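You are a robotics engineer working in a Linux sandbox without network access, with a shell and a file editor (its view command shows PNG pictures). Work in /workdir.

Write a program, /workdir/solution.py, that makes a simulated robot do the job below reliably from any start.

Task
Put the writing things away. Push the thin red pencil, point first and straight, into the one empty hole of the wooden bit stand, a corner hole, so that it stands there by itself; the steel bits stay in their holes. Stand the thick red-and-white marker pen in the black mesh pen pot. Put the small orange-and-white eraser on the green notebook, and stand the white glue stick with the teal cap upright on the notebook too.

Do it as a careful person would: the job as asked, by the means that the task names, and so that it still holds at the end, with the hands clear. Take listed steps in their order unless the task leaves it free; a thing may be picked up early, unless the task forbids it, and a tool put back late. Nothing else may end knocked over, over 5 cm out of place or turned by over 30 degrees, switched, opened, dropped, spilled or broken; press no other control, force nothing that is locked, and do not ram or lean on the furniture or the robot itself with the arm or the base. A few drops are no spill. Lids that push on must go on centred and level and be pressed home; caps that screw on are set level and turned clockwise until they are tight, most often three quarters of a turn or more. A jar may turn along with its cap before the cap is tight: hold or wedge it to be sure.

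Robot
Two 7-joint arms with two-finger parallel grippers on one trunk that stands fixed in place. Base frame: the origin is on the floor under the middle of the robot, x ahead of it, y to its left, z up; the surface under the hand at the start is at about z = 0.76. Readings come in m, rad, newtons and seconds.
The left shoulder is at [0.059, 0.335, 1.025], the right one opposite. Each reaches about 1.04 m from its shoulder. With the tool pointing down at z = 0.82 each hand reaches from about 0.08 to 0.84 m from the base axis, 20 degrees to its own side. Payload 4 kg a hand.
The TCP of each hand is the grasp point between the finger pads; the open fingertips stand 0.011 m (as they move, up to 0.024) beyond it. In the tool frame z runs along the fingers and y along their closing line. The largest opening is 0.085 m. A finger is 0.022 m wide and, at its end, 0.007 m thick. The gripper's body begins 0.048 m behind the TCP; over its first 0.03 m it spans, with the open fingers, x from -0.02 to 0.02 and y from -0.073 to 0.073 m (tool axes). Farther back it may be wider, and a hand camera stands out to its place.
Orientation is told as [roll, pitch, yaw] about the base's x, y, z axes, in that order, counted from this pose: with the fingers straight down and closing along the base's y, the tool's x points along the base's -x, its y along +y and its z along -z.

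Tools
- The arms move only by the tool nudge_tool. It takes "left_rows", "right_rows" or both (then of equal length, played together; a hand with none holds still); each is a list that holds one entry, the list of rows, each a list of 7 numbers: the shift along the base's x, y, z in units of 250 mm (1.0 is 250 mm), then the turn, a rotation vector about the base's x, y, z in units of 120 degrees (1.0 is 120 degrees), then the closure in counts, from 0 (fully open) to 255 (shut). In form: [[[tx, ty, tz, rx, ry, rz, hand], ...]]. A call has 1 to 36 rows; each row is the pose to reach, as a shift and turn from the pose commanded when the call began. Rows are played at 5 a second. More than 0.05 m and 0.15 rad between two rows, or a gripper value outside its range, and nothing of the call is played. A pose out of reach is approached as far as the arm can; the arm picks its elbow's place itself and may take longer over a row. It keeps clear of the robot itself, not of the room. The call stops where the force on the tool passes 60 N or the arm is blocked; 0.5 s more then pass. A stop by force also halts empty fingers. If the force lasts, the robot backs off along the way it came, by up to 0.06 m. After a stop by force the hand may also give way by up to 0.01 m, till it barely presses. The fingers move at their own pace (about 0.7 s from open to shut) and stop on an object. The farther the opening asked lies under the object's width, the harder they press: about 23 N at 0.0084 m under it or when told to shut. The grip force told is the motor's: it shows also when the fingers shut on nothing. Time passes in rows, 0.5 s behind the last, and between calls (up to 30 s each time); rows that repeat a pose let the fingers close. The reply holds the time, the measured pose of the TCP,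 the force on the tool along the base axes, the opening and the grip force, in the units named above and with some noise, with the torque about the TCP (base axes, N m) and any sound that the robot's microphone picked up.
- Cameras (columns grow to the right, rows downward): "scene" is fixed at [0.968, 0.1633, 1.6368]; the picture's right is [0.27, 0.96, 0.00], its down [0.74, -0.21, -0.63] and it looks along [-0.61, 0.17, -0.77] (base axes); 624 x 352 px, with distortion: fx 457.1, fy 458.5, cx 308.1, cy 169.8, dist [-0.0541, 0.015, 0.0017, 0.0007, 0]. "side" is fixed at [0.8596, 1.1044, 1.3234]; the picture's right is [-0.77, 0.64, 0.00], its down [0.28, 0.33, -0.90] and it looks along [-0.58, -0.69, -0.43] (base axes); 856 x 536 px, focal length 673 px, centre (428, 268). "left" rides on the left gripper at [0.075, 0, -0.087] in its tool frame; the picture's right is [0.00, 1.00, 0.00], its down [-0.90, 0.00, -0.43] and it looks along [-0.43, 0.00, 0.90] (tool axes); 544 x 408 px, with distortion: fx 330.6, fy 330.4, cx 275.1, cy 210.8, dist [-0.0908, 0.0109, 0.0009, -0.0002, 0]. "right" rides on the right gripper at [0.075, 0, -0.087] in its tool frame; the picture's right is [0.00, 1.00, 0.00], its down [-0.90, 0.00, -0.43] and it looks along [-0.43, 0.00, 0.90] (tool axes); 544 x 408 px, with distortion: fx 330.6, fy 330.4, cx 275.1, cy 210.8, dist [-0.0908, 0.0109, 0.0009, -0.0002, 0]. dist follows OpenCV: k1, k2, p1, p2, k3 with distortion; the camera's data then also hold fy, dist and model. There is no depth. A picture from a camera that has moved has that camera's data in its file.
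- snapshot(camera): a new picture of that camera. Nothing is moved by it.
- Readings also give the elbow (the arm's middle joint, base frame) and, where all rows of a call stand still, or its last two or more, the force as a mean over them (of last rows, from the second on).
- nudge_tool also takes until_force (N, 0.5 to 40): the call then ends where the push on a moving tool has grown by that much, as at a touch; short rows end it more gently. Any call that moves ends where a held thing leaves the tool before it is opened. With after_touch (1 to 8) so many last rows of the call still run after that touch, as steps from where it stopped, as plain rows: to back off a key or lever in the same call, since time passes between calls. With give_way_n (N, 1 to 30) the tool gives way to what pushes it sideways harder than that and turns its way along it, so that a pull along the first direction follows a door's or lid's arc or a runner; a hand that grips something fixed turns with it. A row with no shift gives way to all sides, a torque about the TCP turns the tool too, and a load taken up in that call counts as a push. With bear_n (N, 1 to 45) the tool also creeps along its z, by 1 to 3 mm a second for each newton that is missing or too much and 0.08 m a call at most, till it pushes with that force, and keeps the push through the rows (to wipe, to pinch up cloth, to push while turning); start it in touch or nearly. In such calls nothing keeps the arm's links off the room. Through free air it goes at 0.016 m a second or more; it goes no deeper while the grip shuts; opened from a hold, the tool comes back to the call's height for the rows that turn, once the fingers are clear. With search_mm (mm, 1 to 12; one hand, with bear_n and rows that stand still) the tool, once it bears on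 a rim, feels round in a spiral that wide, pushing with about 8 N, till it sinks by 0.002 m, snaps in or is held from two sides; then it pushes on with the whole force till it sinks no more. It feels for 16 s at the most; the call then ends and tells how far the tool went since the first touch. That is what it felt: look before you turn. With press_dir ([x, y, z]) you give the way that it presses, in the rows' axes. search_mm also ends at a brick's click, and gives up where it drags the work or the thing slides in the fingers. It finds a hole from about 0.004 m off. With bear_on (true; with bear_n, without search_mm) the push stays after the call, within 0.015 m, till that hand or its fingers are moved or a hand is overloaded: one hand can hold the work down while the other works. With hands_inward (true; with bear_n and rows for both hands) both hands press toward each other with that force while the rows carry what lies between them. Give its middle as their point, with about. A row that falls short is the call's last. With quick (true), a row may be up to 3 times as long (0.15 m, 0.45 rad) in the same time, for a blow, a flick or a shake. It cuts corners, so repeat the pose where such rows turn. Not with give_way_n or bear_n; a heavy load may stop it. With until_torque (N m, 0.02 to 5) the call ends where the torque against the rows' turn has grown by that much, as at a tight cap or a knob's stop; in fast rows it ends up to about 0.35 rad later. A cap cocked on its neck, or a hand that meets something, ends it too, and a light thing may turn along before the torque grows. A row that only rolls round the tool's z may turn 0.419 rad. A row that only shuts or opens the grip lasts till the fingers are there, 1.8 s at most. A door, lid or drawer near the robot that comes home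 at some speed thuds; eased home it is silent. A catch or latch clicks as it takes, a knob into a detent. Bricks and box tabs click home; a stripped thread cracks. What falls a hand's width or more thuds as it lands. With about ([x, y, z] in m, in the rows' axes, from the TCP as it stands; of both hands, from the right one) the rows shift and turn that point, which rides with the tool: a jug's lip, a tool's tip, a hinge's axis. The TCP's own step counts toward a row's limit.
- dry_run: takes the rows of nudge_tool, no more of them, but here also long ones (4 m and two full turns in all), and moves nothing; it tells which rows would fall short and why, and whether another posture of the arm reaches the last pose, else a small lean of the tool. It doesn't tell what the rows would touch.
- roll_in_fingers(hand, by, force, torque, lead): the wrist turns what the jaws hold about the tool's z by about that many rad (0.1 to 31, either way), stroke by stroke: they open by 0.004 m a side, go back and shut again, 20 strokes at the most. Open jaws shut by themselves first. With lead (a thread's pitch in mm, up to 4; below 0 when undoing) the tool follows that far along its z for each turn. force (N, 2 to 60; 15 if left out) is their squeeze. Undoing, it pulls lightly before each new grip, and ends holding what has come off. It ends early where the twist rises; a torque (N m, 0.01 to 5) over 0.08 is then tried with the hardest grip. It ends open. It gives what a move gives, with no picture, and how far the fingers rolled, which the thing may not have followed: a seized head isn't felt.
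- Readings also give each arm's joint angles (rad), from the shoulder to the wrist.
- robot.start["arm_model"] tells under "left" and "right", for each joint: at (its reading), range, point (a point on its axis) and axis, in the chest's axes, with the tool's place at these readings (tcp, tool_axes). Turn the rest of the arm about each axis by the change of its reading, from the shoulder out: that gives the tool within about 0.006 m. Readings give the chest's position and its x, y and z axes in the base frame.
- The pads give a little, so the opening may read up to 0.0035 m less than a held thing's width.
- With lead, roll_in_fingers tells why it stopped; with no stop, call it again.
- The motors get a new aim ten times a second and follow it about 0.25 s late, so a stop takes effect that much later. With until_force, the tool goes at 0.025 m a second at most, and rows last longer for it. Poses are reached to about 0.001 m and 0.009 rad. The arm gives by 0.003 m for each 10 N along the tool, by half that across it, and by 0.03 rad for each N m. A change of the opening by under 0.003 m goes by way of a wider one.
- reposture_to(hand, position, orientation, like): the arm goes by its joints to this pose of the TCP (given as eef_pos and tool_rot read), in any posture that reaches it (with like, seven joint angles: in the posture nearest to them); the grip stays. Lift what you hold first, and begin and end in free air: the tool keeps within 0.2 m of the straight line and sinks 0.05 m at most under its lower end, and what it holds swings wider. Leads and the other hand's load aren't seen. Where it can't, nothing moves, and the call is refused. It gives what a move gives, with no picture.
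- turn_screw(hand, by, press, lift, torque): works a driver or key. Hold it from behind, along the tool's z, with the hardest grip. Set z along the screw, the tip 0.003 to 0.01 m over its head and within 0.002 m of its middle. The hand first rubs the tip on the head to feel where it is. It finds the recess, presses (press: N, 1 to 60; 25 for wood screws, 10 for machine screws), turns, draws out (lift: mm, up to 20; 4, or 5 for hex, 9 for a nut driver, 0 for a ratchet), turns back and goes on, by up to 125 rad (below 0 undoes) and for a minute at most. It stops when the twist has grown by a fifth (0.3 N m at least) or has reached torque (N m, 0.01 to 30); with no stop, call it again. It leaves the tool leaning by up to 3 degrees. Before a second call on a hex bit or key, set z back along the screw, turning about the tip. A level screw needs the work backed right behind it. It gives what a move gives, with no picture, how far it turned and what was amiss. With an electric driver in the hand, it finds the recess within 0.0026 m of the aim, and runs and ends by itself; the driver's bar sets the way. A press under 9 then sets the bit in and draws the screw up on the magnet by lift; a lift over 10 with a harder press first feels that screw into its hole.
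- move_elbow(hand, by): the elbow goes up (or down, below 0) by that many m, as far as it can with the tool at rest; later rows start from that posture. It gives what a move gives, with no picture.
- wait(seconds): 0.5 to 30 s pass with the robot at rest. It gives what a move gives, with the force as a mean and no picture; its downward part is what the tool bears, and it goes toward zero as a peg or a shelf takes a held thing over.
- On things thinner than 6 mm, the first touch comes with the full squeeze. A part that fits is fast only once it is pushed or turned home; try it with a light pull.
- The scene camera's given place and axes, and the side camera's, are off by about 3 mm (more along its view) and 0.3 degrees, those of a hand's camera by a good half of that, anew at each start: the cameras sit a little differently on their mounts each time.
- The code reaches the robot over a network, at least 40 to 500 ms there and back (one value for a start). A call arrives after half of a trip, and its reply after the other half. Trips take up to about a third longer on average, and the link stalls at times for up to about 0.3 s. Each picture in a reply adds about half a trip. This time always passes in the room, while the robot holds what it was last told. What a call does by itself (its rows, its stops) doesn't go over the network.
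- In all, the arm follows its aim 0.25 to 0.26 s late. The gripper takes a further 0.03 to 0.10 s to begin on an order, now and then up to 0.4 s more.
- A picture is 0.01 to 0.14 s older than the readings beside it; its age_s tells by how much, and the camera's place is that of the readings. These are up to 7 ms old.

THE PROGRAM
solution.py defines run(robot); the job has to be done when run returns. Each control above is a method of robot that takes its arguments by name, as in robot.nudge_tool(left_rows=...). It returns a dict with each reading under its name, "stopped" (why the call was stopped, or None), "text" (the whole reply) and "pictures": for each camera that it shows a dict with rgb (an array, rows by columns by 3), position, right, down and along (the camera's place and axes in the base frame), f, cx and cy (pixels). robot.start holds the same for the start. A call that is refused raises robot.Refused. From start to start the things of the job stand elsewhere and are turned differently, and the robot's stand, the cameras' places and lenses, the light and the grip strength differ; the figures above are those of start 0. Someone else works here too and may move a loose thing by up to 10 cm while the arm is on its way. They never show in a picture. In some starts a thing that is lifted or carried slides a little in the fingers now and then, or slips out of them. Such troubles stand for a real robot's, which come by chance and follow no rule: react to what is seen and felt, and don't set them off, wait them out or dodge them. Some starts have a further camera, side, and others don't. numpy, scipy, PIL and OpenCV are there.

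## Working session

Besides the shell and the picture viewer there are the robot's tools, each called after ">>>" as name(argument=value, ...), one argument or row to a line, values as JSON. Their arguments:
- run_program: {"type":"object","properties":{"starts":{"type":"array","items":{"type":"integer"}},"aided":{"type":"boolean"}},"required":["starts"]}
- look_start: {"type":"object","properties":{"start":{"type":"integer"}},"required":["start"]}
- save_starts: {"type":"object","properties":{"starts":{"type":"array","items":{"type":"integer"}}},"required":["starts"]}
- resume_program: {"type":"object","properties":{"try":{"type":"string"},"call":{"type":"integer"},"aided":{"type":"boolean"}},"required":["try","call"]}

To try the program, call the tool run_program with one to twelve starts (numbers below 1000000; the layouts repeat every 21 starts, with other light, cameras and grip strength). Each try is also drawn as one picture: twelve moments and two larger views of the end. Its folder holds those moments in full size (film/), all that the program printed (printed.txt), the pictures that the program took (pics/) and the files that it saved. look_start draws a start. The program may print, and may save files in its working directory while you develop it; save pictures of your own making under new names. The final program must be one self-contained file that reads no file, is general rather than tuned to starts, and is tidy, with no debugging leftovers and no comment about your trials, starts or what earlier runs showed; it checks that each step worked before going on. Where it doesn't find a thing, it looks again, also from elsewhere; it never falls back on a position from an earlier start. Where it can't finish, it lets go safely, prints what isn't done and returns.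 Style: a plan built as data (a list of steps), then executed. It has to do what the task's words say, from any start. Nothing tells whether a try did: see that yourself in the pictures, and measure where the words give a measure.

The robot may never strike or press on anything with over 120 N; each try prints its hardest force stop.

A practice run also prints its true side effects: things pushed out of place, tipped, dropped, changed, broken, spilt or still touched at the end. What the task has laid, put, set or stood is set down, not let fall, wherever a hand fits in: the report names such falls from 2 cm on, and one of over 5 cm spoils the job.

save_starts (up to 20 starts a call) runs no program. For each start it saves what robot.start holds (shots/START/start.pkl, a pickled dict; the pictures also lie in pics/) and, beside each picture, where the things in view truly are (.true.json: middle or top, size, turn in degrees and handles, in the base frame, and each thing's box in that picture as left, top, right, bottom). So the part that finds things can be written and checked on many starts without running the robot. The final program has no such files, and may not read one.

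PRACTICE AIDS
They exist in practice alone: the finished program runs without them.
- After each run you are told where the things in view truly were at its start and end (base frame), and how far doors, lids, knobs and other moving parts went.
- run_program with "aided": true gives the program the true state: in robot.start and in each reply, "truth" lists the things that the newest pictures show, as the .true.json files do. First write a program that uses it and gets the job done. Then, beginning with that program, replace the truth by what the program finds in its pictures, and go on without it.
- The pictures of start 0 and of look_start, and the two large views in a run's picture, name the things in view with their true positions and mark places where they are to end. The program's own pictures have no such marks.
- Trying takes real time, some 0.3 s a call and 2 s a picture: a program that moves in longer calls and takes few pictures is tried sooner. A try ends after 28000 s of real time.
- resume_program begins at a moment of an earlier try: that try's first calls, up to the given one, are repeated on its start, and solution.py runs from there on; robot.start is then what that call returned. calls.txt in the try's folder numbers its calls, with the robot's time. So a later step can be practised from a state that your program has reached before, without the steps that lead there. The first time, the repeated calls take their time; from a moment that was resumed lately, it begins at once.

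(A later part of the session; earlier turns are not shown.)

```bash
cd /workdir && wc -l src/*.py && cat src/60_take.py
```

```text
   68 src/00_head.py
  167 src/10_things.py
  169 src/20_vision.py
   38 src/25_pot.py
  131 src/26_stand.py
  106 src/28_hand.py
  138 src/30_model.py
  175 src/40_arm.py
  242 src/50_desk.py
  256 src/60_take.py
  299 src/70_put.py
  125 src/80_plan.py
 1914 total


# ---------------------------------------------------------------- picking up

PLAYS = ((0.026, 0.0), (0.014, 4.0))    # how much wider than a thing the fingers open, and the dislike of that
RELEASE = 0.02                          # the same when they let go
THIN = 0.01                             # thinner things are pinched with the fingertips on the table
REAR_IN_SIGHT = 0.041                   # how far behind the pinch the camera sees a held pencil
TOPPLED = 0.14                          # the slope beyond which the pencil no longer counts as straight


@dataclass
class Grip:
    pose: np.ndarray
    load: Load
    dislike: float
    opening: float = MAX_OPENING
    hand: str = ""

    @property
    def tips(self):
        return self.pose[:3] + grid((0,), (-self.opening / 2, self.opening / 2), (0.02,)) @ axes_of(self.pose).T

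    def likeness(self, other):
        """From 0 to 1: how nearly two grips put the fingertips in the same places."""
        return ramp(np.linalg.norm(self.tips[:, None] - other.tips, axis=-1).min(1).max(), 0.011, 0.002)


def grip_on(thing, pose, down, width, dislike):
    axes = axes_of(pose)
    load = Load(thing.name, (thing.centre - pose[:3]) @ axes, thing.axis @ axes, down @ axes, width)
    return Grip(pose, load, dislike)


def low_pinch(point, support, yaw, tilt, width):
    """The pose in which the pads pinch over `point` with their lowest corner just above the support."""
    tip = fingertip(width)
    pose = pose_with([-PAD_HALF_WIDTH * min(tilt / 0.7, 1.0), 0.0, tip], point, yaw, tilt)
    pose[2] = support + 0.001 + tip * np.cos(tilt) + PAD_HALF_WIDTH * np.sin(tilt)
    return pose


def grips_on(thing, step):
    """All the ways to take a thing. A rod that lies is taken with the fingers slanting toward
    the end that is to go down; slanting as much the other way then stands it up."""
    length, width, _ = thing.kind.size
    if in_hole(thing):
        pinch = thing.centre + (length / 2 - step.holds[0][0]) * thing.axis
        poses = [pose_with([-0.003, 0, 0.013], pinch, yaw, slant - np.arctan2(-thing.axis[2], level(yaw) @ thing.axis))
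                 for yaw in thing.yaw + YAWS for slant in (0.61, 0.785, 0.96)]
        return [grip_on(thing, pose, thing.axis, width, 0.0)
                for pose in poses if abs(thing.axis @ axes_of(pose)[:, 1]) < 0.06]
    if thing.upright:
        pinch = thing.centre + (step.holds[0][0] - length / 2) * UP
        return [grip_on(thing, pose_with([0, 0, 0.008], pinch, yaw, tilt), -UP, width, 3 * tilt)
                for yaw, tilt in grid(YAWS, (0.0, 0.35, 0.7, 0.95))]
    if thing.on_edge:       # by its ends, like a rod that points across
        return [grip_on(thing, low_pinch(thing.centre - 0.0115 * level(yaw), thing.foot, yaw, 0.785, length),
                        level(yaw), length, 0.0) for yaw in thing.yaw + np.array([-0.5, 0.5]) * np.pi]
    if not step.ends:
        return [grip_on(thing, low_pinch(thing.point([shift, 0, 0]), thing.foot, thing.yaw + turn, tilt, span),
                        -UP, span, 3 * tilt + 60 * span + 50 * abs(shift))
                for turn, span in zip(np.pi / 2 * np.arange(4), (width, length) * 2) if span < MAX_OPENING
                for shift in (length * np.linspace(-0.38, 0.38, 5) if thing.kind.round else (0.0,))
                for tilt in (0.0, 0.3, 0.6, 0.85)]
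    grips = []
    for end, (reach, tilt, dislike) in itertools.product(step.ends, step.holds):
        down = end * thing.axis
        pinch = thing.centre + (length / 2 - reach) * down
        pose = low_pinch(pinch, thing.foot, np.arctan2(down[1], down[0]), tilt, width)
        grips.append(grip_on(thing, pose, down, width, dislike))
    return grips


def puts_for(desk, step, hand, load):
    """All the poses in which a hand could put its load away, and their costs."""
    spots = step.spots(desk, step)
    yaws = np.tile(YAWS + desk.things[step.target].yaw, len(spots))
    feet, dislike = np.repeat(spots[:, :3], len(YAWS), 0), np.repeat(spots[:, 3], len(YAWS))
    poses = pose_with(load.foot, feet, yaws, load.tilt)
    shoulder, posts = desk.arms[hand].shoulder, desk.posts(step.thing, step.target)
    balls = np.vstack([hand_balls(min(load.width + RELEASE, MAX_OPENING)), load.balls()])
    stages = poses, moved(poses, up=step.over), moved(poses, *step.hover), moved(poses, back=0.08)
    costs = np.max([pose_cost(shoulder, stage, balls, posts) for stage in stages], axis=0)
    if step.target == "stand":      # best square to the stand, and not reaching over the bits
        costs += 8 * np.sin(2 * (yaws - desk.things["stand"].yaw)) ** 2
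        costs += 5 * ramp(level(yaws) @ outward(desk), -0.2, -0.7)
    return poses, costs + dislike


def best_grip(desk, step, thing):
    """The hand and grip that make taking a thing and putting it away easiest, and their cost."""
    grips = [replace(grip, opening=min(grip.load.width + play, MAX_OPENING), dislike=grip.dislike + dislike)
             for grip in grips_on(thing, step) for play, dislike in PLAYS]
    poses = np.array([grip.pose for grip in grips])
    posts = desk.posts(thing.name, *(["notebook"] if thing.foot > TABLE + 0.005 else []))
    choices = []
    for hand in [desk.taken_with[thing.name].hand] if in_hole(thing) else HANDS:
        arm, puts = desk.arms[hand], {}
        for grip, effort in zip(grips, desk.effort(hand, poses)):
            stages = np.array([grip.pose, moved(grip.pose, up=0.06)])
            cost = grip.dislike + pose_cost(arm.shoulder, stages, hand_balls(grip.opening), posts).max()
            if step.target:
                key = (round(grip.load.tilt, 2), round(grip.load.foot[2], 3), grip.load.width)
                if key not in puts:
                    put_poses, put_costs = puts_for(desk, step, hand, grip.load)
                    best = np.argsort(put_costs)[:80]
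                    puts[key] = put_poses[best], put_costs[best]
                put_poses, put_costs = puts[key]
                cost += np.min(put_costs + duration(wound(arm.shoulder, put_poses, grip.pose) - grip.pose))
            effort += 15 * sum(grip.likeness(bad) for bad in desk.bad_grips)
            choices.append((cost + min(effort, RULED_OUT / 2), replace(grip, hand=hand), cost))
    return min(choices, key=lambda choice: choice[0])[1:]


def gauge_lean(desk):
    """Fits the pencil in the hole to two pictures from different sides. If it is straight, it is put away."""
    *_, views = desk.look_round(desk.pencil_floor + 0.08 * UP)
    fit = find_in_hole(views, desk.pencil_floor)
    if fit.score < FOUND:
        desk.forget("pencil")
        raise Setback("the pencil isn't in the hole")
    desk.believe(fit, sure=True)
    if fit.slope < TOPPLED:
        desk.put_away.add("pencil")
    return fit


def line_up(desk, step):
    """Brings open fingers right before a thing, following it if it is moved, and gives the grip."""
    settled = False
    for _ in range(10):
        thing = desk.locate(step.thing)
        if in_hole(thing) and thing.name not in desk.sure:
            thing = gauge_lean(desk)
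        if step.thing in desk.put_away:
            raise Setback(f"the {step.thing} is where it belongs after all")
        grip, cost = best_grip(desk, step, thing)
        if cost > RULED_OUT or step.ends and not thing.upright and len(desk.bad_grips) > 2:
            if step.thing in desk.sure:
                raise Awkward(f"no grip on the {step.thing} serves")
            desk.locate(step.thing, sure=True)
            continue
        arm = desk.use(grip.hand)
        arm.opening = grip.opening
        ready = moved(grip.pose, back=0.07) if in_hole(thing) else moved(grip.pose, up=thing.top + 0.037 - grip.pose[2])
        if settled and arm.is_at(ready, 0.008, 0.1):
            return grip
        try:
            if settled or in_hole(thing):
                desk.go(arm, ready, then=lambda choice: [grip.pose])
            else:
                views = looking_at(thing.centre, grip.pose[3], LOOKING_TILTS, 0.25 + thing.height / 2)
                desk.go(arm, views, desk.pose_costs(arm, views) + 2 * np.abs(LOOKING_TILTS - grip.pose[4]),
                        then=lambda choice: [ready, grip.pose])
        except Stalled:
            desk.failed.append((arm.hand, grip.pose))
            raise
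        if in_hole(thing):
            return grip
        seen = desk.look_again(step.thing, others=not settled)
        settled = bool(seen) and apart(thing.centre, desk.things[step.thing].centre) < (0.015 if settled else 0.05)
    raise Setback(f"the {step.thing} doesn't stay where it was seen")


class PencilWatch:
    """Follows how the pencil slides and swings between the pads, by comparing the ends of its
    paint with a picture taken while it still lay level on the table."""

    def __init__(self, arm):
        self.arm, self.first, self.swing = arm, arm.load, 0.0
        rear, self.front = self.measure(arm.view())[0]
        self.ends = np.array([rear if abs(self.front - rear - PAINT_LENGTH) < 0.009 else np.nan, self.front])

    def measure(self, view):
        return paint_ends(view, self.arm.in_room(self.first.centre), self.arm.axes @ self.first.axis)

    def update(self, view):
        """A swing changes the paint's seeming length. With the rear end out of sight, a small
        move of the front end is taken for a swing and a large one for a slide."""
        centre, axis = self.first.centre, self.first.axis
        ends, beside = self.measure(view)
        rear, front = ends
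        if np.isnan(front):
            return
        across = unit(np.cross(axis, CAMERA - centre))
        toward = np.cross(across, axis)
        pinch = ([-PAD_HALF_WIDTH, 0.0, fingertip(self.first.width)] - centre) @ axis
        levers = (ends - (CAMERA - centre) @ axis) * (ends - pinch) / ((CAMERA - centre) @ toward)
        swing = np.diff(ends - self.ends)[0] / np.diff(levers)[0]
        if rear > pinch - REAR_IN_SIGHT and abs(swing) < 0.2:
            self.swing = swing
        elif abs(front - self.front) < 0.0045:
            self.swing += (front - self.front) / levers[1]
        self.front = front
        reach = front - levers[1] * self.swing - pinch
        paint_end = centre + (pinch + reach) * axis + reach * self.swing * toward + beside[1] * across
        axis = unit(axis + self.swing * toward + np.diff(beside)[0] / PAINT_LENGTH * across)
        self.arm.load = replace(self.first, centre=paint_end - PAINT_END * axis, axis=axis, down=axis)


def take(desk, step):
    """Picks a thing up and lifts it a little."""
    grip = line_up(desk, step)
    arm, thing = desk.arm, desk.things[step.thing]
    desk.bad_grips.append(grip)
    if in_hole(thing):
        arm.follow(grip.pose)
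    elif grip.load.width < THIN:
        arm.lower(moved(grip.pose, up=-0.006), step=0.003)
    else:
        arm.lower(moved(grip.pose, up=0.001), step=0.005)
    if arm.position[2] > grip.pose[2] + (0.002 if grip.load.width < THIN and not in_hole(thing) else 0.004):
        raise Setback(f"the fingers met something on their way down to the {step.thing}")
    arm.set_fingers(SHUT)
    width = float(arm.read("width"))
    desk.forget(step.thing)
    if not 0.45 * min(thing.kind.size) < width < grip.load.width + 0.005:
        arm.set_fingers(grip.opening)
        raise Setback(f"the fingers missed the {step.thing}")
    desk.bad_grips.pop()
    to_tool = arm.axes.T @ tool_frame(arm.pose[3], grip.pose[4])
    arm.load = Load(thing.name, arm.in_tool(thing.centre) * [1, 0, 1],
                    to_tool @ grip.load.axis, to_tool @ grip.load.down, width)
    watched = thing.name == "pencil" and arm.load.endwise
    if watched:
        desk.watch = PencilWatch(arm)
    if in_hole(thing):
        pull_out(desk)
        return take(desk, step)
    desk.taken_with[thing.name] = replace(grip, pose=arm.pose)
    arm.follow(moved(arm.pose, up=0.04))
    if watched and thing.name in desk.fallen and abs(desk.watch.front - PAINT_END) > 0.007:
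        put_back(desk)
        raise Setback("the pencil lay aslant on something")


def fetch(desk, step):
    """Gets a step's thing into a hand, held so that it can be put away."""
    load = desk.arm and desk.arm.load
    if load and load.name == step.thing and load.endwise == bool(step.ends):
        return
    if load:
        put_back(desk)
    prepare(desk, step)
    with suppress(Setback):
        desk.locate("pot", sure=True)
    if step.thing == "eraser" and step.thing in desk.fallen:
        with suppress(Awkward):
            turn_face_up(desk, step)
    try:
        take(desk, step)
    except Awkward:
        take(desk, replace(step, target=None, ends=()))
        lay_anew(desk, step)
        take(desk, step)
```

```bash
cd /workdir && cat src/50_desk.py && cat runs/051_start206/log.txt | tail -n 70 | cut -c1-200
```

```text
# ---------------------------------------------------------------- knowing where things are

CHANGE_OF_HAND = 8.0
LOOKING_TILTS = np.array([-0.2, 0.0, 0.2, 0.45, 0.7, 0.9])
VANTAGES = ((0.45, 0.3), (0.45, 0.75), (0.8, 0.45), (0.8, 0.0), (0.45, -0.1), (0.5, -0.5))


class Desk:
    """The robot's two arms and all that it knows about the things on the table."""

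    def __init__(self, robot):
        self.robot = robot
        self.arms = {hand: Arm(robot, hand) for hand in HANDS}
        self.arm = None         # the one at work
        self.things = {}
        self.sure = set()       # seen well by a hand's camera
        self.put_away = set()
        self.fallen = set()     # those that have slipped out of the fingers
        self.first_seen = {}
        self.last_seen = {}
        self.mistaken = {name: [] for name in KINDS}
        self.earlier_views = {name: deque(maxlen=3) for name in KINDS}
        self.hole = None        # the empty one, in the stand's own frame
        self.failed = []        # (hand, pose) that could not be reached or did not work
        self.bad_grips = []     # those that have not caught their thing
        self.taken_with = {}    # the grip in which each thing was last picked up from where it lay
        self.pencil_floor = None    # where the pencil's point was left in the hole
        self.watch = None       # follows the pencil while it is held
        pictures = robot.start["pictures"]
        self.fixed_cameras = [camera for camera in pictures if camera not in HANDS]
        for hand, arm in self.arms.items():
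            self.notice(arm.view(pictures[hand]), KINDS)
        self.survey([self.arms[camera].view(picture) if camera in HANDS else View(picture)
                     for camera, picture in pictures.items()], [name for name in KINDS if name not in self.sure])

    def posts(self, *without):
        """All that is to be kept clear of, the robot's own columns included."""
        columns = [[*arm.shoulder[:2], 0.06, arm.shoulder[2] + 0.06] for arm in self.arms.values()]
        return np.array([[0.0, 0.0, 0.05, 2.0], *columns,
                         *(post for name, thing in self.things.items() if name not in without
                           for post in posts_of(thing))])

    def hazard(self, load, poses):
        """The cost of a second with a load at these poses, for what it would fall on. The table surely
        reaches as far as the things that were found on it; near that border a thing may bounce off."""
        if not load:
            return 0.0
        ground = np.vstack([outline_of(thing)[:, :2] for thing in {**self.things, **self.first_seen}.values()])
        sides = ConvexHull(ground).equations
        centres = poses[..., :3] + axes_of(poses) @ load.centre
        beyond = (centres[..., :2] @ sides[:, :2].T + sides[:, 2]).max(-1)
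        over_bits = ramp(self.things["stand"].inset(centres), -0.05, 0.0) if "stand" in self.things else 0.0
        return 8 * ramp(beyond + 0.4 * (centres[..., 2] - TABLE), -0.06, 0.16) ** 2 + 2 * over_bits

    def sight(self, view, name, near=None):
        """The best fit of a thing that is still about, standing or lying. From one side the two may
        look alike; earlier pictures tell them apart."""
        avoid = self.mistaken[name] if near is None else ()
        if name == "pot":
            return find_pot([view], near, avoid=avoid)
        fits = [(self.find_resting(view, name, upright, near, avoid), bias) for upright, bias in KINDS[name].stances]
        if name == "eraser" and name in self.fallen:
            fits.append((self.find_resting(view, name, 0, near, avoid, on_edge=True), -0.08))
        if name == "pencil" and self.pencil_floor is not None:
            fits.append((find_in_hole([view], self.pencil_floor), 0.0))
        fits = [(fit, fit.score + bias + self.backing(fit)) for fit, bias in fits if fit]
        self.earlier_views[name].append(view)
        return max(fits, key=lambda rated: rated[1])[0] if fits else None

    def find_resting(self, view, name, upright, near, avoid, on_edge=False):
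        """The best fit of a thing on the table or on the notebook."""
        fit = find(view, name, TABLE, upright, near, avoid=avoid, on_edge=on_edge)
        notebook, pot = self.things.get("notebook"), self.things.get("pot")
        if fit and upright and pot and apart(fit.centre, pot.centre) < pot.kind.size[1] / 2:
            return None
        if fit and notebook and name not in ("notebook", "stand") and notebook.inset(fit.centre) > -0.02:
            raised = find(view, name, notebook.top, upright, fit.centre, 0.06, on_edge=on_edge)
            if raised and notebook.inset(raised.centre) > 0:
                return raised
        return fit

    def backing(self, fit):
        return sum(max(view.match(fit.kind, fit.centre[None], fit.axis[None])[0] - FOUND, 0.0)
                   for view in self.earlier_views[fit.name])

    def believe(self, thing, sure=False):
        old = self.things.get(thing.name)
        if thing.name in ("stand", "notebook") and old and thing.axis @ old.axis < 0:
            thing = replace(thing, axis=-thing.axis)
        self.things[thing.name] = thing
        self.last_seen[thing.name] = thing.centre
        if sure:
            self.sure.add(thing.name)
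            self.first_seen.setdefault(thing.name, thing)

    def forget(self, name):
        self.things.pop(name, None)
        self.sure.discard(name)
        self.put_away.discard(name)
        if name == "stand":
            self.hole = None

    def notice(self, view, names):
        """Takes in those of these things that a hand's camera shows whole and beyond doubt."""
        for name in names:
            known = self.things.get(name)
            settled = name == "stand" and self.hole is not None
            if settled or known and (in_hole(known) or view.shows(outline_of(known)) < 0.9):
                continue
            fit = self.sight(view, name, known and known.centre)
            if fit and fit.score > fit.kind.bars[0] + (0.0 if known else 0.08) and view.shows(outline_of(fit)) > 0.9:
                self.believe(fit, sure=True)

    def survey(self, views, names):
        """Takes for each thing the place that most of these pictures agree on."""
        for name in names:
            if name == "pot":
                pot = find_pot(views, avoid=self.mistaken[name])
                fits = [pot] if pot.score > 0.25 * len(views) ** 0.7 else []
            else:
                fits = [fit for fit in (self.sight(view, name) for view in views) if fit and fit.score > FOUND + 0.05]
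            if fits:
                self.believe(max(fits, key=lambda fit: fit.score + sum(
                    other.score - FOUND for other in fits if apart(fit.centre, other.centre) < 0.04)))

    def fixed_views(self):
        return [View(self.robot.snapshot(camera=camera)["pictures"][camera]) for camera in self.fixed_cameras]

    def search(self, name):
        """Yields sets of pictures that may show a thing: first with no move, then from where it last
        was, then from all over the table."""
        if self.arm:
            yield [self.arm.view()]
        yield self.fixed_views()
        if name in self.last_seen:
            self.look_at(self.last_seen[name], 0.42)
            yield [self.arm.view()]
        for place in VANTAGES:
            self.look_at(np.array([*place, TABLE]), 0.42)
            yield [self.arm.view()]

    def locate(self, name, sure=False):
        """A thing's place. If it isn't known, it is looked for."""
        pictures = self.search(name)
        while True:
            if name in self.things and sure and name not in self.sure:
                self.look_at(self.things[name].centre, 0.3)
                if not self.look_again(name):
                    self.mistaken[name].append(self.last_seen[name])
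            if name in self.things:
                return self.things[name]
            views = next(pictures, None)
            if views is None:
                self.mistaken[name].clear()
                raise Missing(f"the {name} is nowhere to be seen")
            self.survey(views, [name])

    def look_again(self, name, others=True):
        """Looks for a thing near its known place with the working hand; forgets it if it isn't there."""
        view, known = self.arm.view(), self.things[name]
        fit = self.sight(view, name, known.centre)
        hidden = 1 - view.shows(outline_of(fit)) if fit else 1.0
        anywhere, sighted, seen_well = (fit or known).kind.bars
        needed = anywhere * (1 - (1.0 if name == "pot" else 0.25) * hidden) if hidden < 0.6 else np.inf
        if fit and hidden < 0.8 and apart(fit.centre, known.centre) < 0.012:
            needed = min(needed, seen_well if name in self.sure else sighted)
        if not fit or fit.score < needed:
            if name not in self.sure and view.shows(outline_of(known)) > 0.8:
                self.mistaken[name].append(known.centre)
            self.failed.append((self.arm.hand, self.arm.pose))
            self.forget(name)
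            return None
        self.believe(fit, sure=True)
        if others:
            self.notice(view, [other for other in self.things if other != name and other not in self.put_away])
        return view

    def effort(self, hand, poses):
        """The cost of getting a hand to these poses, and of trying again what has failed."""
        arm = self.arms[hand]
        cost = duration(wound(arm.shoulder, poses, arm.pose, arm.roll) - arm.pose)
        if self.arm and hand != self.arm.hand:
            cost = cost + CHANGE_OF_HAND
        for failed_hand, pose in self.failed:
            if failed_hand == hand:
                cost = cost + 15 * ramp(duration(nearest_turn(poses, pose) - pose), 0.9, 0.0)
        return cost

    def use(self, hand):
        """Sets one arm to work, after parking the other."""
        for arm in () if self.arm else self.arms.values():
            if arm.twisted:
                arm.raise_elbow()
        if self.arm is not self.arms[hand]:
            self.park(self.arms[HANDS[1 - HANDS.index(hand)]])
            self.arm = self.arms[hand]
        return self.arm

    def pose_costs(self, arm, poses):
        return pose_cost(arm.shoulder, poses, arm.balls(), self.posts())

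    def park(self, arm):
        place = arm.shoulder + [0.17, 0.45 * np.sign(arm.shoulder[1]), 0.03]
        if np.linalg.norm(arm.position - place) > 0.02:
            poses = pose_of(place, YAWS, 0.0)
            self.go(arm, poses, self.pose_costs(arm, poses))

    def go(self, arm, poses, costs=0.0, then=lambda choice: ()):
        """Takes an arm to the cheapest of these poses that it can reach; `then` gives the poses
        that it must be able to go on to from there."""
        poses = np.atleast_2d(poses)
        unwound = False
        for attempt in range(5):
            choice = np.argmin(costs + self.effort(arm.hand, poses))
            if arm.travel(poses[choice], self.posts(), partial(self.hazard, arm.load), then(choice)):
                return
            if not unwound and (arm.twisted or attempt == 2):
                arm.unwind()
                unwound = True
            else:
                self.failed.append((arm.hand, poses[choice]))
        raise Stalled(f"the {arm.hand} arm finds no way there")

    def look_at(self, point, distance, tilts=LOOKING_TILTS, yaws=YAWS):
        """Brings a hand's camera to the most convenient of these views of a point, looking past its load."""
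        poses, hands = looking_at(point, *grid(yaws, tilts).T, distance), HANDS
        if self.arm and self.arm.load:
            poses, hands = moved(poses, across=0.3 * distance), [self.arm.hand]
        costs = {hand: self.pose_costs(self.arms[hand], poses) + 2 * np.abs(poses[:, 4] - 0.1) for hand in hands}
        hand = min(hands, key=lambda hand: np.min(costs[hand] + self.effort(hand, poses)))
        self.go(self.use(hand), poses, costs[hand])

    def look_round(self, point):
        """Yields a growing list of close pictures of a point, taken from two sides."""
        views, yaws = [], YAWS
        for _ in range(2):
            self.look_at(point, 0.3, (-0.75, -0.55, 0.9), yaws)
            views.append(self.arm.view())
            yield views
            yaws = self.arm.pose[3] + np.array([-1.5, -1.2, -0.9, 0.9, 1.2, 1.5])
    best_grip left [0.37 0.45 0.79 -1.55 0.00] w0.0076 cost 26.3 cpu 0.1
    best_route to [0.37 0.45 0.80 -1.55 0.00] cost 1.4 cpu 0.4
#255 t444.6 nudge l n10 p[0.3748 0.4494 0.8050] y-89 t-0 w0.0219 f[0.7 1.0 0.4] q[1.5 2.2 1.3 1.5 0.6]
#256 snap left
    see pencil 0.82 [0.376 0.383] err [1 4 -0] -0.4
    best_grip left [0.38 0.45 0.79 1.58 0.30] w0.0076 cost 37.8 cpu 0.1
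    best_route to [0.38 0.45 0.80 1.58 0.30] cost 5.3 cpu 0.5
#258 t449.0 nudge l n14 p[0.3770 0.4459 0.8487] y11 t6 w0.0219 f[0.4 -0.9 0.5] q[1.6 2.3 1.2 1.1 -1.1]
#259 t452.2 nudge l n13 p[0.3746 0.4460 0.8038] y90 t17 w0.0219 f[0.3 0.1 0.2] q[2.2 2.3 1.3 1.0 -2.7]
#260 snap left
    see pencil 0.77 [0.375 0.376] err [-0 -3 -0] 1.1
    best_grip left [0.37 0.45 0.79 -1.53 0.85] w0.0076 cost 71.3 cpu 0.1
    best_route to [0.37 0.45 0.80 -1.53 0.85] cost 6.3 cpu 0.4
#262 t456.5 nudge l n14 p[0.3676 0.4299 0.9408] y-10 t22 w0.0219 f[0.5 0.2 0.2] q[1.1 2.4 1.1 1.2 -0.7]
#263 t459.7 nudge l n13 p[0.3713 0.4529 0.8050] y-88 t49 w0.0219 f[-0.3 -0.3 0.0] q[1.3 1.8 1.0 1.7 1.2]
#264 snap left
    see pencil 0.95 [0.377 0.382] err [2 3 -0] -0.4
    best_grip left [0.38 0.44 0.79 1.58 0.30] w0.0076 cost 47.8 cpu 0.1
    best_route to [0.38 0.44 0.80 1.58 0.30] cost 5.7 cpu 0.4
#266 t464.0 nudge l n14 p[0.4130 0.4722 0.9449] y10 t25 w0.0219 f[0.3 -0.8 -0.5] q[1.2 2.3 1.2 1.1 -1.0]
#267 t467.2 nudge l n13 p[0.3769 0.4449 0.8048] y91 t17 w0.0219 f[0.3 1.0 0.2] q[2.4 2.3 1.2 0.8 -2.6]
#268 snap left
    see pencil 0.79 [0.374 0.377] err [-1 -2 -0] 0.5
    best_grip left [0.37 0.45 0.79 -1.54 0.85] w0.0076 cost 66.8 cpu 0.1
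    best_route to [0.37 0.45 0.80 -1.54 0.85] cost 6.4 cpu 0.5
#270 t471.6 nudge l n14 p[0.3860 0.4183 0.9470] y-10 t25 w0.0219 f[-1.1 1.0 -1.0] q[1.1 2.4 1.1 1.0 -0.7]
#271 t474.8 nudge l n13 p[0.3717 0.4536 0.8049] y-89 t48 w0.0219 f[-0.5 0.2 0.1] q[1.3 1.8 1.0 1.6 1.2]
#272 snap left
    see pencil 0.95 [0.377 0.382] err [2 3 -0] -0.6
    best_grip left [0.38 0.45 0.79 1.58 0.30] w0.0076 cost 41.1 cpu 0.1
    best_route to [0.38 0.45 0.80 1.58 0.30] cost 5.8 cpu 0.4
#274 t479.1 nudge l n14 p[0.3813 0.4632 0.9743] y10 t28 w0.0219 f[-0.6 -0.4 0.6] q[1.1 2.4 1.1 0.9 -0.9]
#275 t482.6 nudge l n13 p[0.3760 0.4450 0.8045] y90 t17 w0.0219 f[0.1 0.0 -0.1] q[2.4 2.3 1.2 0.7 -2.6]
#276 snap left
    see pencil 0.79 [0.375 0.377] err [0 -2 -0] 0.9
>>>   the pencil doesn't stay where it was seen
#277 t484.5 nudge l n5 p[0.3761 0.4447 0.8748] y90 t17 w0.0219 f[0.6 -0.4 -0.6] q[2.2 2.2 0.9 0.9 -2.3]
    best_grip left [0.37 0.42 0.79 -1.54 0.79] w0.0076 cost 126.2 cpu 0.1
    best_grip left [0.37 0.45 0.79 -1.54 0.85] w0.0076 cost 73.7 cpu 0.1
    best_route to [0.37 0.50 0.87 -1.54 0.70] cost 5.4 cpu 0.4
#279 t488.6 nudge l n14 p[0.3935 0.4872 0.9181] y-9 t23 w0.0219 f[0.3 0.5 -0.2] q[1.4 2.3 1.0 0.8 -0.4]
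#280 t491.8 nudge l n13 p[0.3713 0.5002 0.8709] y-88 t40 w0.0219 f[-0.1 -0.3 1.0] q[1.4 1.8 0.8 1.6 1.3]
#281 snap left
    see pencil 0.99 [0.378 0.382] err [3 3 -0] -0.4
    best_grip left [0.38 0.44 0.79 1.58 0.30] w0.0076 cost 48.7 cpu 0.1
    best_route to [0.38 0.44 0.80 1.58 0.30] cost 5.4 cpu 0.5
#283 t496.1 nudge l n14 p[0.3839 0.4905 0.9171] y10 t20 w0.0219 f[1.0 0.6 -0.3] q[1.5 2.3 1.0 0.7 -0.7]
#284 t499.6 nudge l n13 p[0.3776 0.4453 0.8049] y90 t17 w0.0219 f[-0.4 0.7 -0.4] q[2.5 2.3 1.2 0.7 -2.5]
#285 snap left
    see pencil 0.79 [0.374 0.377] err [-1 -2 -0] 0.9
    best_grip left [0.37 0.45 0.79 -1.54 0.85] w0.0076 cost 65.4 cpu 0.1
    best_route to [0.37 0.45 0.80 -1.54 0.85] cost 6.3 cpu 0.4
#287 t503.9 nudge l n14 p[0.3853 0.4191 0.9473] y-10 t25 w0.0219 f[0.5 0.2 -0.9] q[1.2 2.4 1.1 0.9 -0.6]
#288 t507.1 nudge l n13 p[0.3717 0.4525 0.8041] y-88 t49 w0.0219 f[-1.0 -0.6 0.3] q[1.4 1.8 1.0 1.6 1.2]
#289 snap left
    see pencil 0.96 [0.376 0.382] err [1 3 -0] 0.3
    best_grip left [0.37 0.44 0.79 1.59 0.30] w0.0076 cost 38.3 cpu 0.1
    best_route to [0.37 0.44 0.80 1.59 0.30] cost 5.8 cpu 0.4
#291 t511.7 nudge l n14 p[0.4081 0.4725 0.9443] y9 t24 w0.0219 f[-0.2 -0.6 0.3] q[1.3 2.3 1.1 0.9 -0.9]
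#292 t515.0 nudge l n13 p[0.3742 0.4445 0.8044] y91 t17 w0.0219 f[-0.3 -0.7 -1.2] q[2.5 2.3 1.2 0.7 -2.6]
#293 snap left
    see pencil 0.79 [0.373 0.377] err [-2 -2 -0] -2.3
    best_grip left [0.37 0.31 0.79 1.55 0.00] w0.0076 cost 39.7 cpu 0.1
    best_route to [0.37 0.31 0.80 1.55 0.00] cost 1.9 cpu 0.5
#295 t518.1 nudge l n8 p[0.3716 0.3116 0.8044] y89 t0 w0.0219 f[1.3 0.2 0.6] q[2.3 2.3 0.9 0.6 -2.5]
#296 snap left
    see pencil 0.84 [0.373 0.377] err [-2 -2 -0] -0.4
    best_grip left [0.37 0.31 0.79 -1.56 0.30] w0.0076 cost 78.1 cpu 0.1
    best_route to [0.37 0.31 0.80 -1.56 0.30] cost 5.2 cpu 0.4
>>> ABORT
```

```bash
cd /workdir && cat src/70_put.py src/80_plan.py
```

```text
# ---------------------------------------------------------------- putting away

CLEAR_HOLE = 0.65           # the contrast of the empty hole in plain view ...
SHADED_HOLE = 0.35          # ... and with the pencil right beside it
MOST_SLIDE = 0.05           # a load may hang this much lower in the fingers than where it was gripped
# The pencil's lean toward the hand and to the side, before and after it is propped on the hole's rim.
FIRST_LEAN, LAST_LEAN = np.radians([-1.3, 0.4]), np.radians([0.35, 1.65])
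SKID = np.radians(3.1)      # with more lean than this its point slides away


def find_empty_hole(desk):
    """Looks closely at the stand's four corner holes, from further sides while in doubt."""
    votes, failed_before = np.zeros(len(CORNER_HOLES)), len(desk.failed)
    for _ in range(4):
        stand = desk.locate("stand")
        desk.look_at(stand.centre, 0.24, tilts=(0.2, 0.45))
        view = desk.look_again("stand")
        desk.failed.append((desk.arm.hand, desk.arm.pose))
        if view:
            desk.believe(fit_holes(view, desk.things["stand"]))
            corners = desk.things["stand"].point(CORNER_HOLES)
            if view.shows(corners) > 0.99:
                votes += emptiness(view, corners)
            if np.diff(np.sort(votes))[-1] > 0.1:
                desk.hole = CORNER_HOLES[np.argmax(votes)]
                del desk.failed[failed_before:]
                return
    raise Setback("no corner hole looks empty")


def outward(desk):
    """The level direction from the empty hole to its corner of the stand."""
    return desk.things["stand"].frame @ unit(np.sign(desk.hole) * [1, 1, 0])


def hole_spots(desk, step):
    return np.array([[*desk.things["stand"].point(desk.hole - HOLE_DEPTH * UP), 0.0]])


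def pot_spots(desk, step):
    return np.array([[*desk.things["pot"].centre[:2], TABLE + POT_FLOOR, 0.0]])


def notebook_spots(desk, step):
    """Places well inside the cover. The first thing goes off the middle, to leave room for the second."""
    notebook = desk.things["notebook"]
    local = grid((-0.05, -0.025, 0.0, 0.025, 0.05), (-0.03, 0.0, 0.03), (notebook.height / 2,))
    points = notebook.point(local)
    others = [thing for thing in desk.things.values()
              if thing.name not in ("notebook", step.thing) and notebook.inset(thing.centre) > 0]
    crowded = np.abs(local[:, 0]) < 0.04
    if others:
        room = np.array([min(apart(point, other.centre) for other in others) for point in points])
        crowded = ramp(room, 0.072, 0.055)
    return np.column_stack([points, 30 * np.linalg.norm(local[:, :2], axis=1) + 30 * crowded])


def see_target(desk, step):
    return desk.look_again(step.target, others=False)


def see_hole(desk, step):
    """Places the stand anew by its empty hole, or forgets it if that isn't about where it should be."""
    view, stand = desk.arm.view(), desk.things["stand"]
    hole, contrast = centre_hole(view, stand.point(desk.hole))
    if contrast < CLEAR_HOLE or emptiness(view, hole[None])[0] < 0.02:
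        desk.failed.append((desk.arm.hand, desk.arm.pose))
        desk.forget("stand")
        return None
    desk.believe(replace(stand, centre=stand.centre + hole - stand.point(desk.hole)))
    return view


def bring(desk, step, see):
    """Carries the load to just over its target, following that if it is moved.
    Gives the pose in which to put it and the last picture."""
    arm, view = desk.arm, None
    for _ in range(6):
        prepare(desk, step)
        poses, costs = puts_for(desk, step, arm.hand, arm.load)
        if costs.min() > RULED_OUT:
            raise Setback(f"the {arm.hand} hand can't get at the {step.target}")
        hovers = moved(poses, *step.hover)
        costs += 2 * desk.hazard(arm.load, hovers) * (step.target != "stand")
        choice = np.argmin(costs + desk.effort(arm.hand, hovers))
        if view and arm.is_at(hovers[choice], 0.04, 0.15):
            return poses[choice], view
        desk.go(arm, hovers, costs, then=lambda choice: [moved(poses[choice], up=step.over), poses[choice]])
        view = see(desk, step)
    raise Setback(f"the {step.target} doesn't stay where it was seen")


def let_go(desk, back=0.08):
    """Opens the fingers and draws them away; the thing is taken to be where they left it."""
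    arm = desk.arm
    load, arm.load = arm.load, None
    desk.believe(load.at(arm.pose))
    arm.set_fingers(min(load.width + RELEASE, MAX_OPENING))
    with suppress(Stalled):
        arm.follow(moved(arm.pose, back=0.6 * back), moved(arm.pose, back=back, up=0.03))


def free_places(desk):
    """Places known to have room for the load, and the dislike of each: where it or a longer thing
    lay at first, and where it was last taken from."""
    name = desk.arm.load.name
    last = desk.taken_with[name]
    longer = [other for other in desk.taken_with if KINDS[other].size[0] > KINDS[name].size[0]]
    return [(desk.first_seen[name], 0.0), (last.load.at(last.pose), 25.0),
            *((desk.first_seen[other], 2.0) for other in longer if not desk.first_seen[other].upright)]


def ways_to_rest(desk):
    """Poses that set the load down on a free place, and their costs. It is best turned as the thing was."""
    arm, turns, poses, costs = desk.arm, YAWS[::2], [], []
    for place, dislike in free_places(desk):
        load = arm.load
        if load.endwise and load.tilt < 0 and not place.upright:
            load = replace(load, down=np.cross(load.down, [0, 1, 0]))
        yaws = place.yaw - load.at(pose_of(place.centre, 0.0, load.tilt)).yaw + turns
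        poses.extend(pose_with(load.foot, np.append(place.centre[:2], TABLE), yaws, load.tilt))
        costs.extend(dislike + np.where(place.upright, 10.0, 30 * np.abs(np.sin(turns)) + 2 * np.abs(turns)))
    return np.array(poses), costs + desk.pose_costs(arm, np.array(poses))


def lay_down(desk, poses, costs):
    """Lowers the load at the cheapest of these poses until it touches, and lets go."""
    arm = desk.arm
    desk.go(arm, moved(poses, up=0.04), costs)
    arm.lower(moved(arm.pose, up=-0.055), step=0.003)
    let_go(desk, back=0.0)


def put_back(desk):
    lay_down(desk, *ways_to_rest(desk))


def lay_anew(desk, step):
    """Sets the load down so that a grip serves for its step."""
    poses, costs = ways_to_rest(desk)
    for index in np.flatnonzero(costs < RULED_OUT):
        costs[index] += best_grip(desk, step, desk.arm.load.at(poses[index]))[1]
    lay_down(desk, poses, costs + RULED_OUT * (costs >= RULED_OUT))
    desk.bad_grips.clear()


def pull_out(desk):
    """Draws the pencil out of the hole and lays it down again, to take it afresh."""
    arm = desk.arm
    arm.follow(pose_of(arm.position - 0.015 * arm.axes @ arm.load.down, *arm.pose[3:]), moved(arm.pose, up=0.045))
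    desk.pencil_floor = None
    put_back(desk)


def set_down(desk, step):
    """Lowers the load onto its target until it touches, and lets go there."""
    pose, _ = bring(desk, step, see_target)
    arm = desk.arm
    desk.go(arm, moved(pose, up=step.over))
    if not arm.lower(moved(pose, up=-0.025), step=0.004):
        raise Setback(f"the {step.thing} met nothing where the {step.target} should be")
    if arm.position[2] > pose[2] + MOST_SLIDE:
        desk.forget(step.target)
        raise Setback(f"the {step.thing} met something on its way down")
    let_go(desk)


def turn_face_up(desk, step):
    """An eraser that has landed on its edge is laid flat. One that lies face down is taken by one end,
    set on the other a little past upright, and left to settle on its other face."""
    tipping = replace(step, ends=(1, -1), holds=((0.05, 0.96, 0),))
    for _ in range(3):
        line_up(desk, step)
        eraser = desk.things[step.thing]
        if eraser.on_edge:
            print("  the eraser lies on its edge")
            take(desk, step)
        elif not shows_lettering(desk.arm.view(), eraser):
            print("  the eraser lies face down")
            take(desk, tipping)
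            tilt = desk.arm.load.tilt - 0.3
            desk.arm.load = replace(desk.arm.load, down=np.array([-np.sin(tilt), 0.0, np.cos(tilt)]))
        else:
            return
        set_down(desk, step)
        desk.forget(step.thing)


def stand_in_pot(desk, step):
    """Sets the marker down in the pot. If it slips right over the pot, it may be there all the same."""
    try:
        set_down(desk, step)
    except Slipped as slip:
        place = desk.last_seen["pot"]
        if apart(desk.arm.position, place) > 0.07:
            raise
        print(f"  {slip} over the pot")
        desk.believe(Thing("marker", place + 0.025 * UP, UP))
        desk.arm.set_fingers(0.04)
        desk.arm.follow(moved(desk.arm.pose, up=0.07))


def pencil_lean(desk):
    """Looks at the held pencil and gives its lean as a level vector."""
    arm = desk.arm
    desk.watch.update(arm.view())
    return -(arm.axes @ arm.load.down) * [1, 1, 0]


def prop_up(desk):
    """The hole is too wide to hold the pencil upright, unless its point lies against the wall and
    it leans a little onto the rim there. So the point is drawn to the wall, toward the hand and
    to one side, and set on the floor; only then is the pencil tipped that way."""
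    arm, stand = desk.arm, desk.things["stand"]
    floor, lean = arm.position[2], pencil_lean(desk)
    near = level(stand.yaw + np.round((arm.pose[3] - stand.yaw) / (np.pi / 2)) * np.pi / 2)
    side = np.cross(UP, near)
    ways = np.array([near, np.copysign(1.0, lean @ side) * side])
    arm.edge(0.003 * UP, np.cross(UP, FIRST_LEAN @ ways - lean), about=arm.in_room(arm.load.foot))
    drags = np.array([[0.003, 0.0, 0.0], [0.004, 0.003, 0.25], [0.005, 0.004, 1.0]])
    arm.shift(*drags @ np.vstack([ways, (floor - 0.001 - arm.position[2]) * UP]))
    for _ in range(3):
        lacking = np.maximum(LAST_LEAN - ways @ pencil_lean(desk), 0.0)
        if lacking.max() < np.radians(0.35):
            break
        arm.shift(0.11 * lacking @ ways - 0.0002 * UP)


def release_pencil(desk):
    """Opens the fingers just clear of the propped pencil. If it follows a pad, they take it again."""
    arm = desk.arm
    desk.pencil_floor = arm.in_room(arm.load.foot)
    arm.set_fingers(arm.load.width + 0.008)
    if abs(pencil_lean(desk) @ arm.axes[:, 1]) > SKID:
        arm.set_fingers(SHUT)
        pull_out(desk)
        raise Setback("the pencil didn't stand by itself")
    let_go(desk)
    if gauge_lean(desk).slope > TOPPLED:
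        raise Setback("the pencil toppled in the hole")


def probe(desk, aim, yaw, depth):
    """Lowers the pencil over a point until it meets something. Gives where its point then
    seems to be, and the picture."""
    arm = desk.arm
    pose = pose_with(arm.load.foot, aim, yaw, arm.load.tilt)
    height = max(arm.position[2] - pose[2], 0.005)
    arm.follow(moved(arm.pose, up=pose[2] + height - arm.position[2]), moved(pose, up=height))
    touched = arm.lower(moved(pose, up=-depth), step=0.002 if height < 0.01 else 0.003)
    view = arm.view()
    desk.watch.update(view)
    tip = arm.in_room(arm.load.foot)
    if not touched or tip[2] > aim[2] + 0.009:
        desk.forget("stand")
        raise Setback("the pencil doesn't meet the stand where it should")
    return tip, view


def push_in(desk, step):
    """Rests the pencil's point on the wood beside the hole, where one picture shows exactly how
    far apart the two are, then pushes it home and sets it plumb."""
    pose, view = bring(desk, step, see_hole)
    desk.watch.update(view)
    stand, sideways = desk.things["stand"], axes_of(pose)[:, 1]
    hole = stand.point(desk.hole)
    desk.pencil_floor = hole - HOLE_DEPTH * UP
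    tip, view = probe(desk, hole + np.copysign(0.0105, sideways @ outward(desk)) * sideways, pose[3], 0.012)
    seen, contrast = centre_hole(view, hole)
    aim = tip + seen - view.on_plane(view.project(tip), hole[2])[0]
    for offset in np.vstack([[0, 0, 0], circle(0.002, 5)]) if contrast > SHADED_HOLE else ():
        tip, _ = probe(desk, aim + offset, pose[3], HOLE_DEPTH + 0.005)
        if tip[2] < aim[2] - 0.7 * HOLE_DEPTH:
            prop_up(desk)
            return release_pencil(desk)
    desk.forget("stand")
    raise Setback("the pencil doesn't find the hole")


def pencil_stands(desk, views):
    fit = find_in_hole(views, desk.pencil_floor)
    return fit if fit.score > 0.7 and fit.slope < TOPPLED else None


def marker_stands(desk, views):
    place = desk.last_seen["pot"]
    fit = find_in_pot(views[-1], place)
    good = fit.score > 0.73 and views[-1].shows(outline_of(fit)) > 0.7
    return replace(fit, centre=np.append(place[:2], fit.centre[2]), axis=UP) if good else None


def on_notebook(name, upright):
    def check(desk, views):
        fit, notebook = desk.sight(views[-1], name, desk.things[name].centre), desk.things.get("notebook")
        good = fit and fit.score > fit.kind.bars[0] - 0.06 and fit.upright == upright and not fit.on_edge
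        return fit if good and notebook and notebook.inset(fit.centre) > 0.02 else None
    return check


# ---------------------------------------------------------------- the plan

@dataclass(frozen=True)
class Step:
    words: str
    thing: str
    target: str
    spots: object           # gives the places (x, y, z, dislike) for the thing's foot
    put: object
    check: object           # gives the thing if pictures show it put away
    over: float             # the height from which the thing is lowered
    hover: tuple            # up, back, aside and across from the end pose: there the target is looked at again
    ends: tuple = ()        # the ends (along its x) that may go down; none if it is laid flat
    holds: tuple = ()       # ways to grip it: distance from that end, the fingers' slant, dislike


PLAN = [
    Step("push the pencil into the empty hole of the bit stand", "pencil", "stand",
         hole_spots, push_in, pencil_stands, over=0.037, hover=(0.037, 0.0, 0.05, 0.018), ends=(1,),
         holds=((0.12, 0.785, 0), (0.138, 0.785, 3), (0.12, 0.61, 6), (0.09, 0.785, 25), (0.09, 0.61, 30))),
    Step("stand the marker in the pen pot", "marker", "pot",
         pot_spots, stand_in_pot, marker_stands, over=0.12, hover=(0.0, 0.19, 0.0, 0.07), ends=(-1, 1),
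         holds=((0.118, 0.785, 0), (0.118, 0.61, 3), (0.116, 0.45, 7))),
    Step("put the eraser on the notebook", "eraser", "notebook",
         notebook_spots, set_down, on_notebook("eraser", False), over=0.03, hover=(0.03, 0.19)),
    Step("stand the glue stick on the notebook", "glue", "notebook",
         notebook_spots, set_down, on_notebook("glue", True), over=MOST_SLIDE, hover=(0.03, 0.17), ends=(-1,),
         holds=((0.066, 0.785, 0), (0.075, 0.61, 5))),
]
TRIES = 10      # at each step ...
ROUNDS = 3      # ... in each round through what is left of the plan


def prepare(desk, step):
    """Makes sure that a step's target is known."""
    desk.locate(step.target, sure=step.target == "pot")
    if step.target == "stand" and desk.hole is None:
        find_empty_hole(desk)


def confirm(desk, step, views):
    """Tells whether one of these pictures, or else a close look, shows a step's result."""
    if step.thing not in desk.things:
        return False
    fit, looks = None, itertools.chain(([view] for view in views), desk.look_round(desk.things[step.thing].centre))
    with suppress(Setback):
        fit = next(filter(None, (step.check(desk, look) for look in looks)), None)
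    if fit:
        desk.believe(fit)
        desk.put_away.add(step.thing)
    else:
        desk.forget(step.thing)
    return bool(fit)


def recover(desk, step, setback, give_up):
    """Gets the hand clear after a setback; to give up, it also sets its load down."""
    arm = desk.arm
    try:
        if isinstance(setback, Slipped):
            desk.fallen.add(step.thing)
            desk.last_seen[step.thing] = np.append(arm.position[:2], TABLE)
            arm.set_fingers(0.03)
        if arm and arm.position[2] < TABLE + 0.25:
            arm.follow(moved(arm.pose, up=0.07))
        if arm and arm.load and give_up:
            put_back(desk)
    except Setback as second:
        print(f"  and {second}")


def carry_out(desk, step):
    desk.failed.clear()
    desk.bad_grips.clear()
    for attempt in range(TRIES):
        hopeless = False
        try:
            fetch(desk, step)
            step.put(desk, step)
            if step.thing not in desk.put_away and not confirm(desk, step, [desk.arm.view()]):
                print(f"  the {step.thing} isn't where it belongs")
        except Setback as setback:
            print(f"  {setback}")
            hopeless = isinstance(setback, Missing)
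            recover(desk, step, setback, give_up=hopeless or attempt % 2 == 1)
        if hopeless or step.thing in desk.put_away:
            return


def withdraw(desk):
    """Sets down whatever is still held, if need be right under the hand, and draws the hand clear."""
    arm = desk.arm
    if not arm:
        return
    with suppress(Setback):
        if arm.load:
            put_back(desk)
    with suppress(Setback):
        if arm.load:
            arm.lower(moved(arm.pose, up=TABLE - arm.position[2]), step=0.005)
            let_go(desk, back=0.0)
    with suppress(Setback):
        desk.park(arm)


def still_to_do(desk):
    """Looks at the whole job once more and gives the steps whose result isn't there."""
    withdraw(desk)
    views = desk.fixed_views()
    return [step for step in PLAN if step.thing not in desk.put_away or not confirm(desk, step, views)]


def run(robot):
    desk, steps = Desk(robot), PLAN
    for _ in range(ROUNDS):
        for step in steps:
            carry_out(desk, step)
        steps = still_to_do(desk)
        if not steps:
            break
    withdraw(desk)
    for step in steps:
        print(f"NOT DONE: {step.words}")
```

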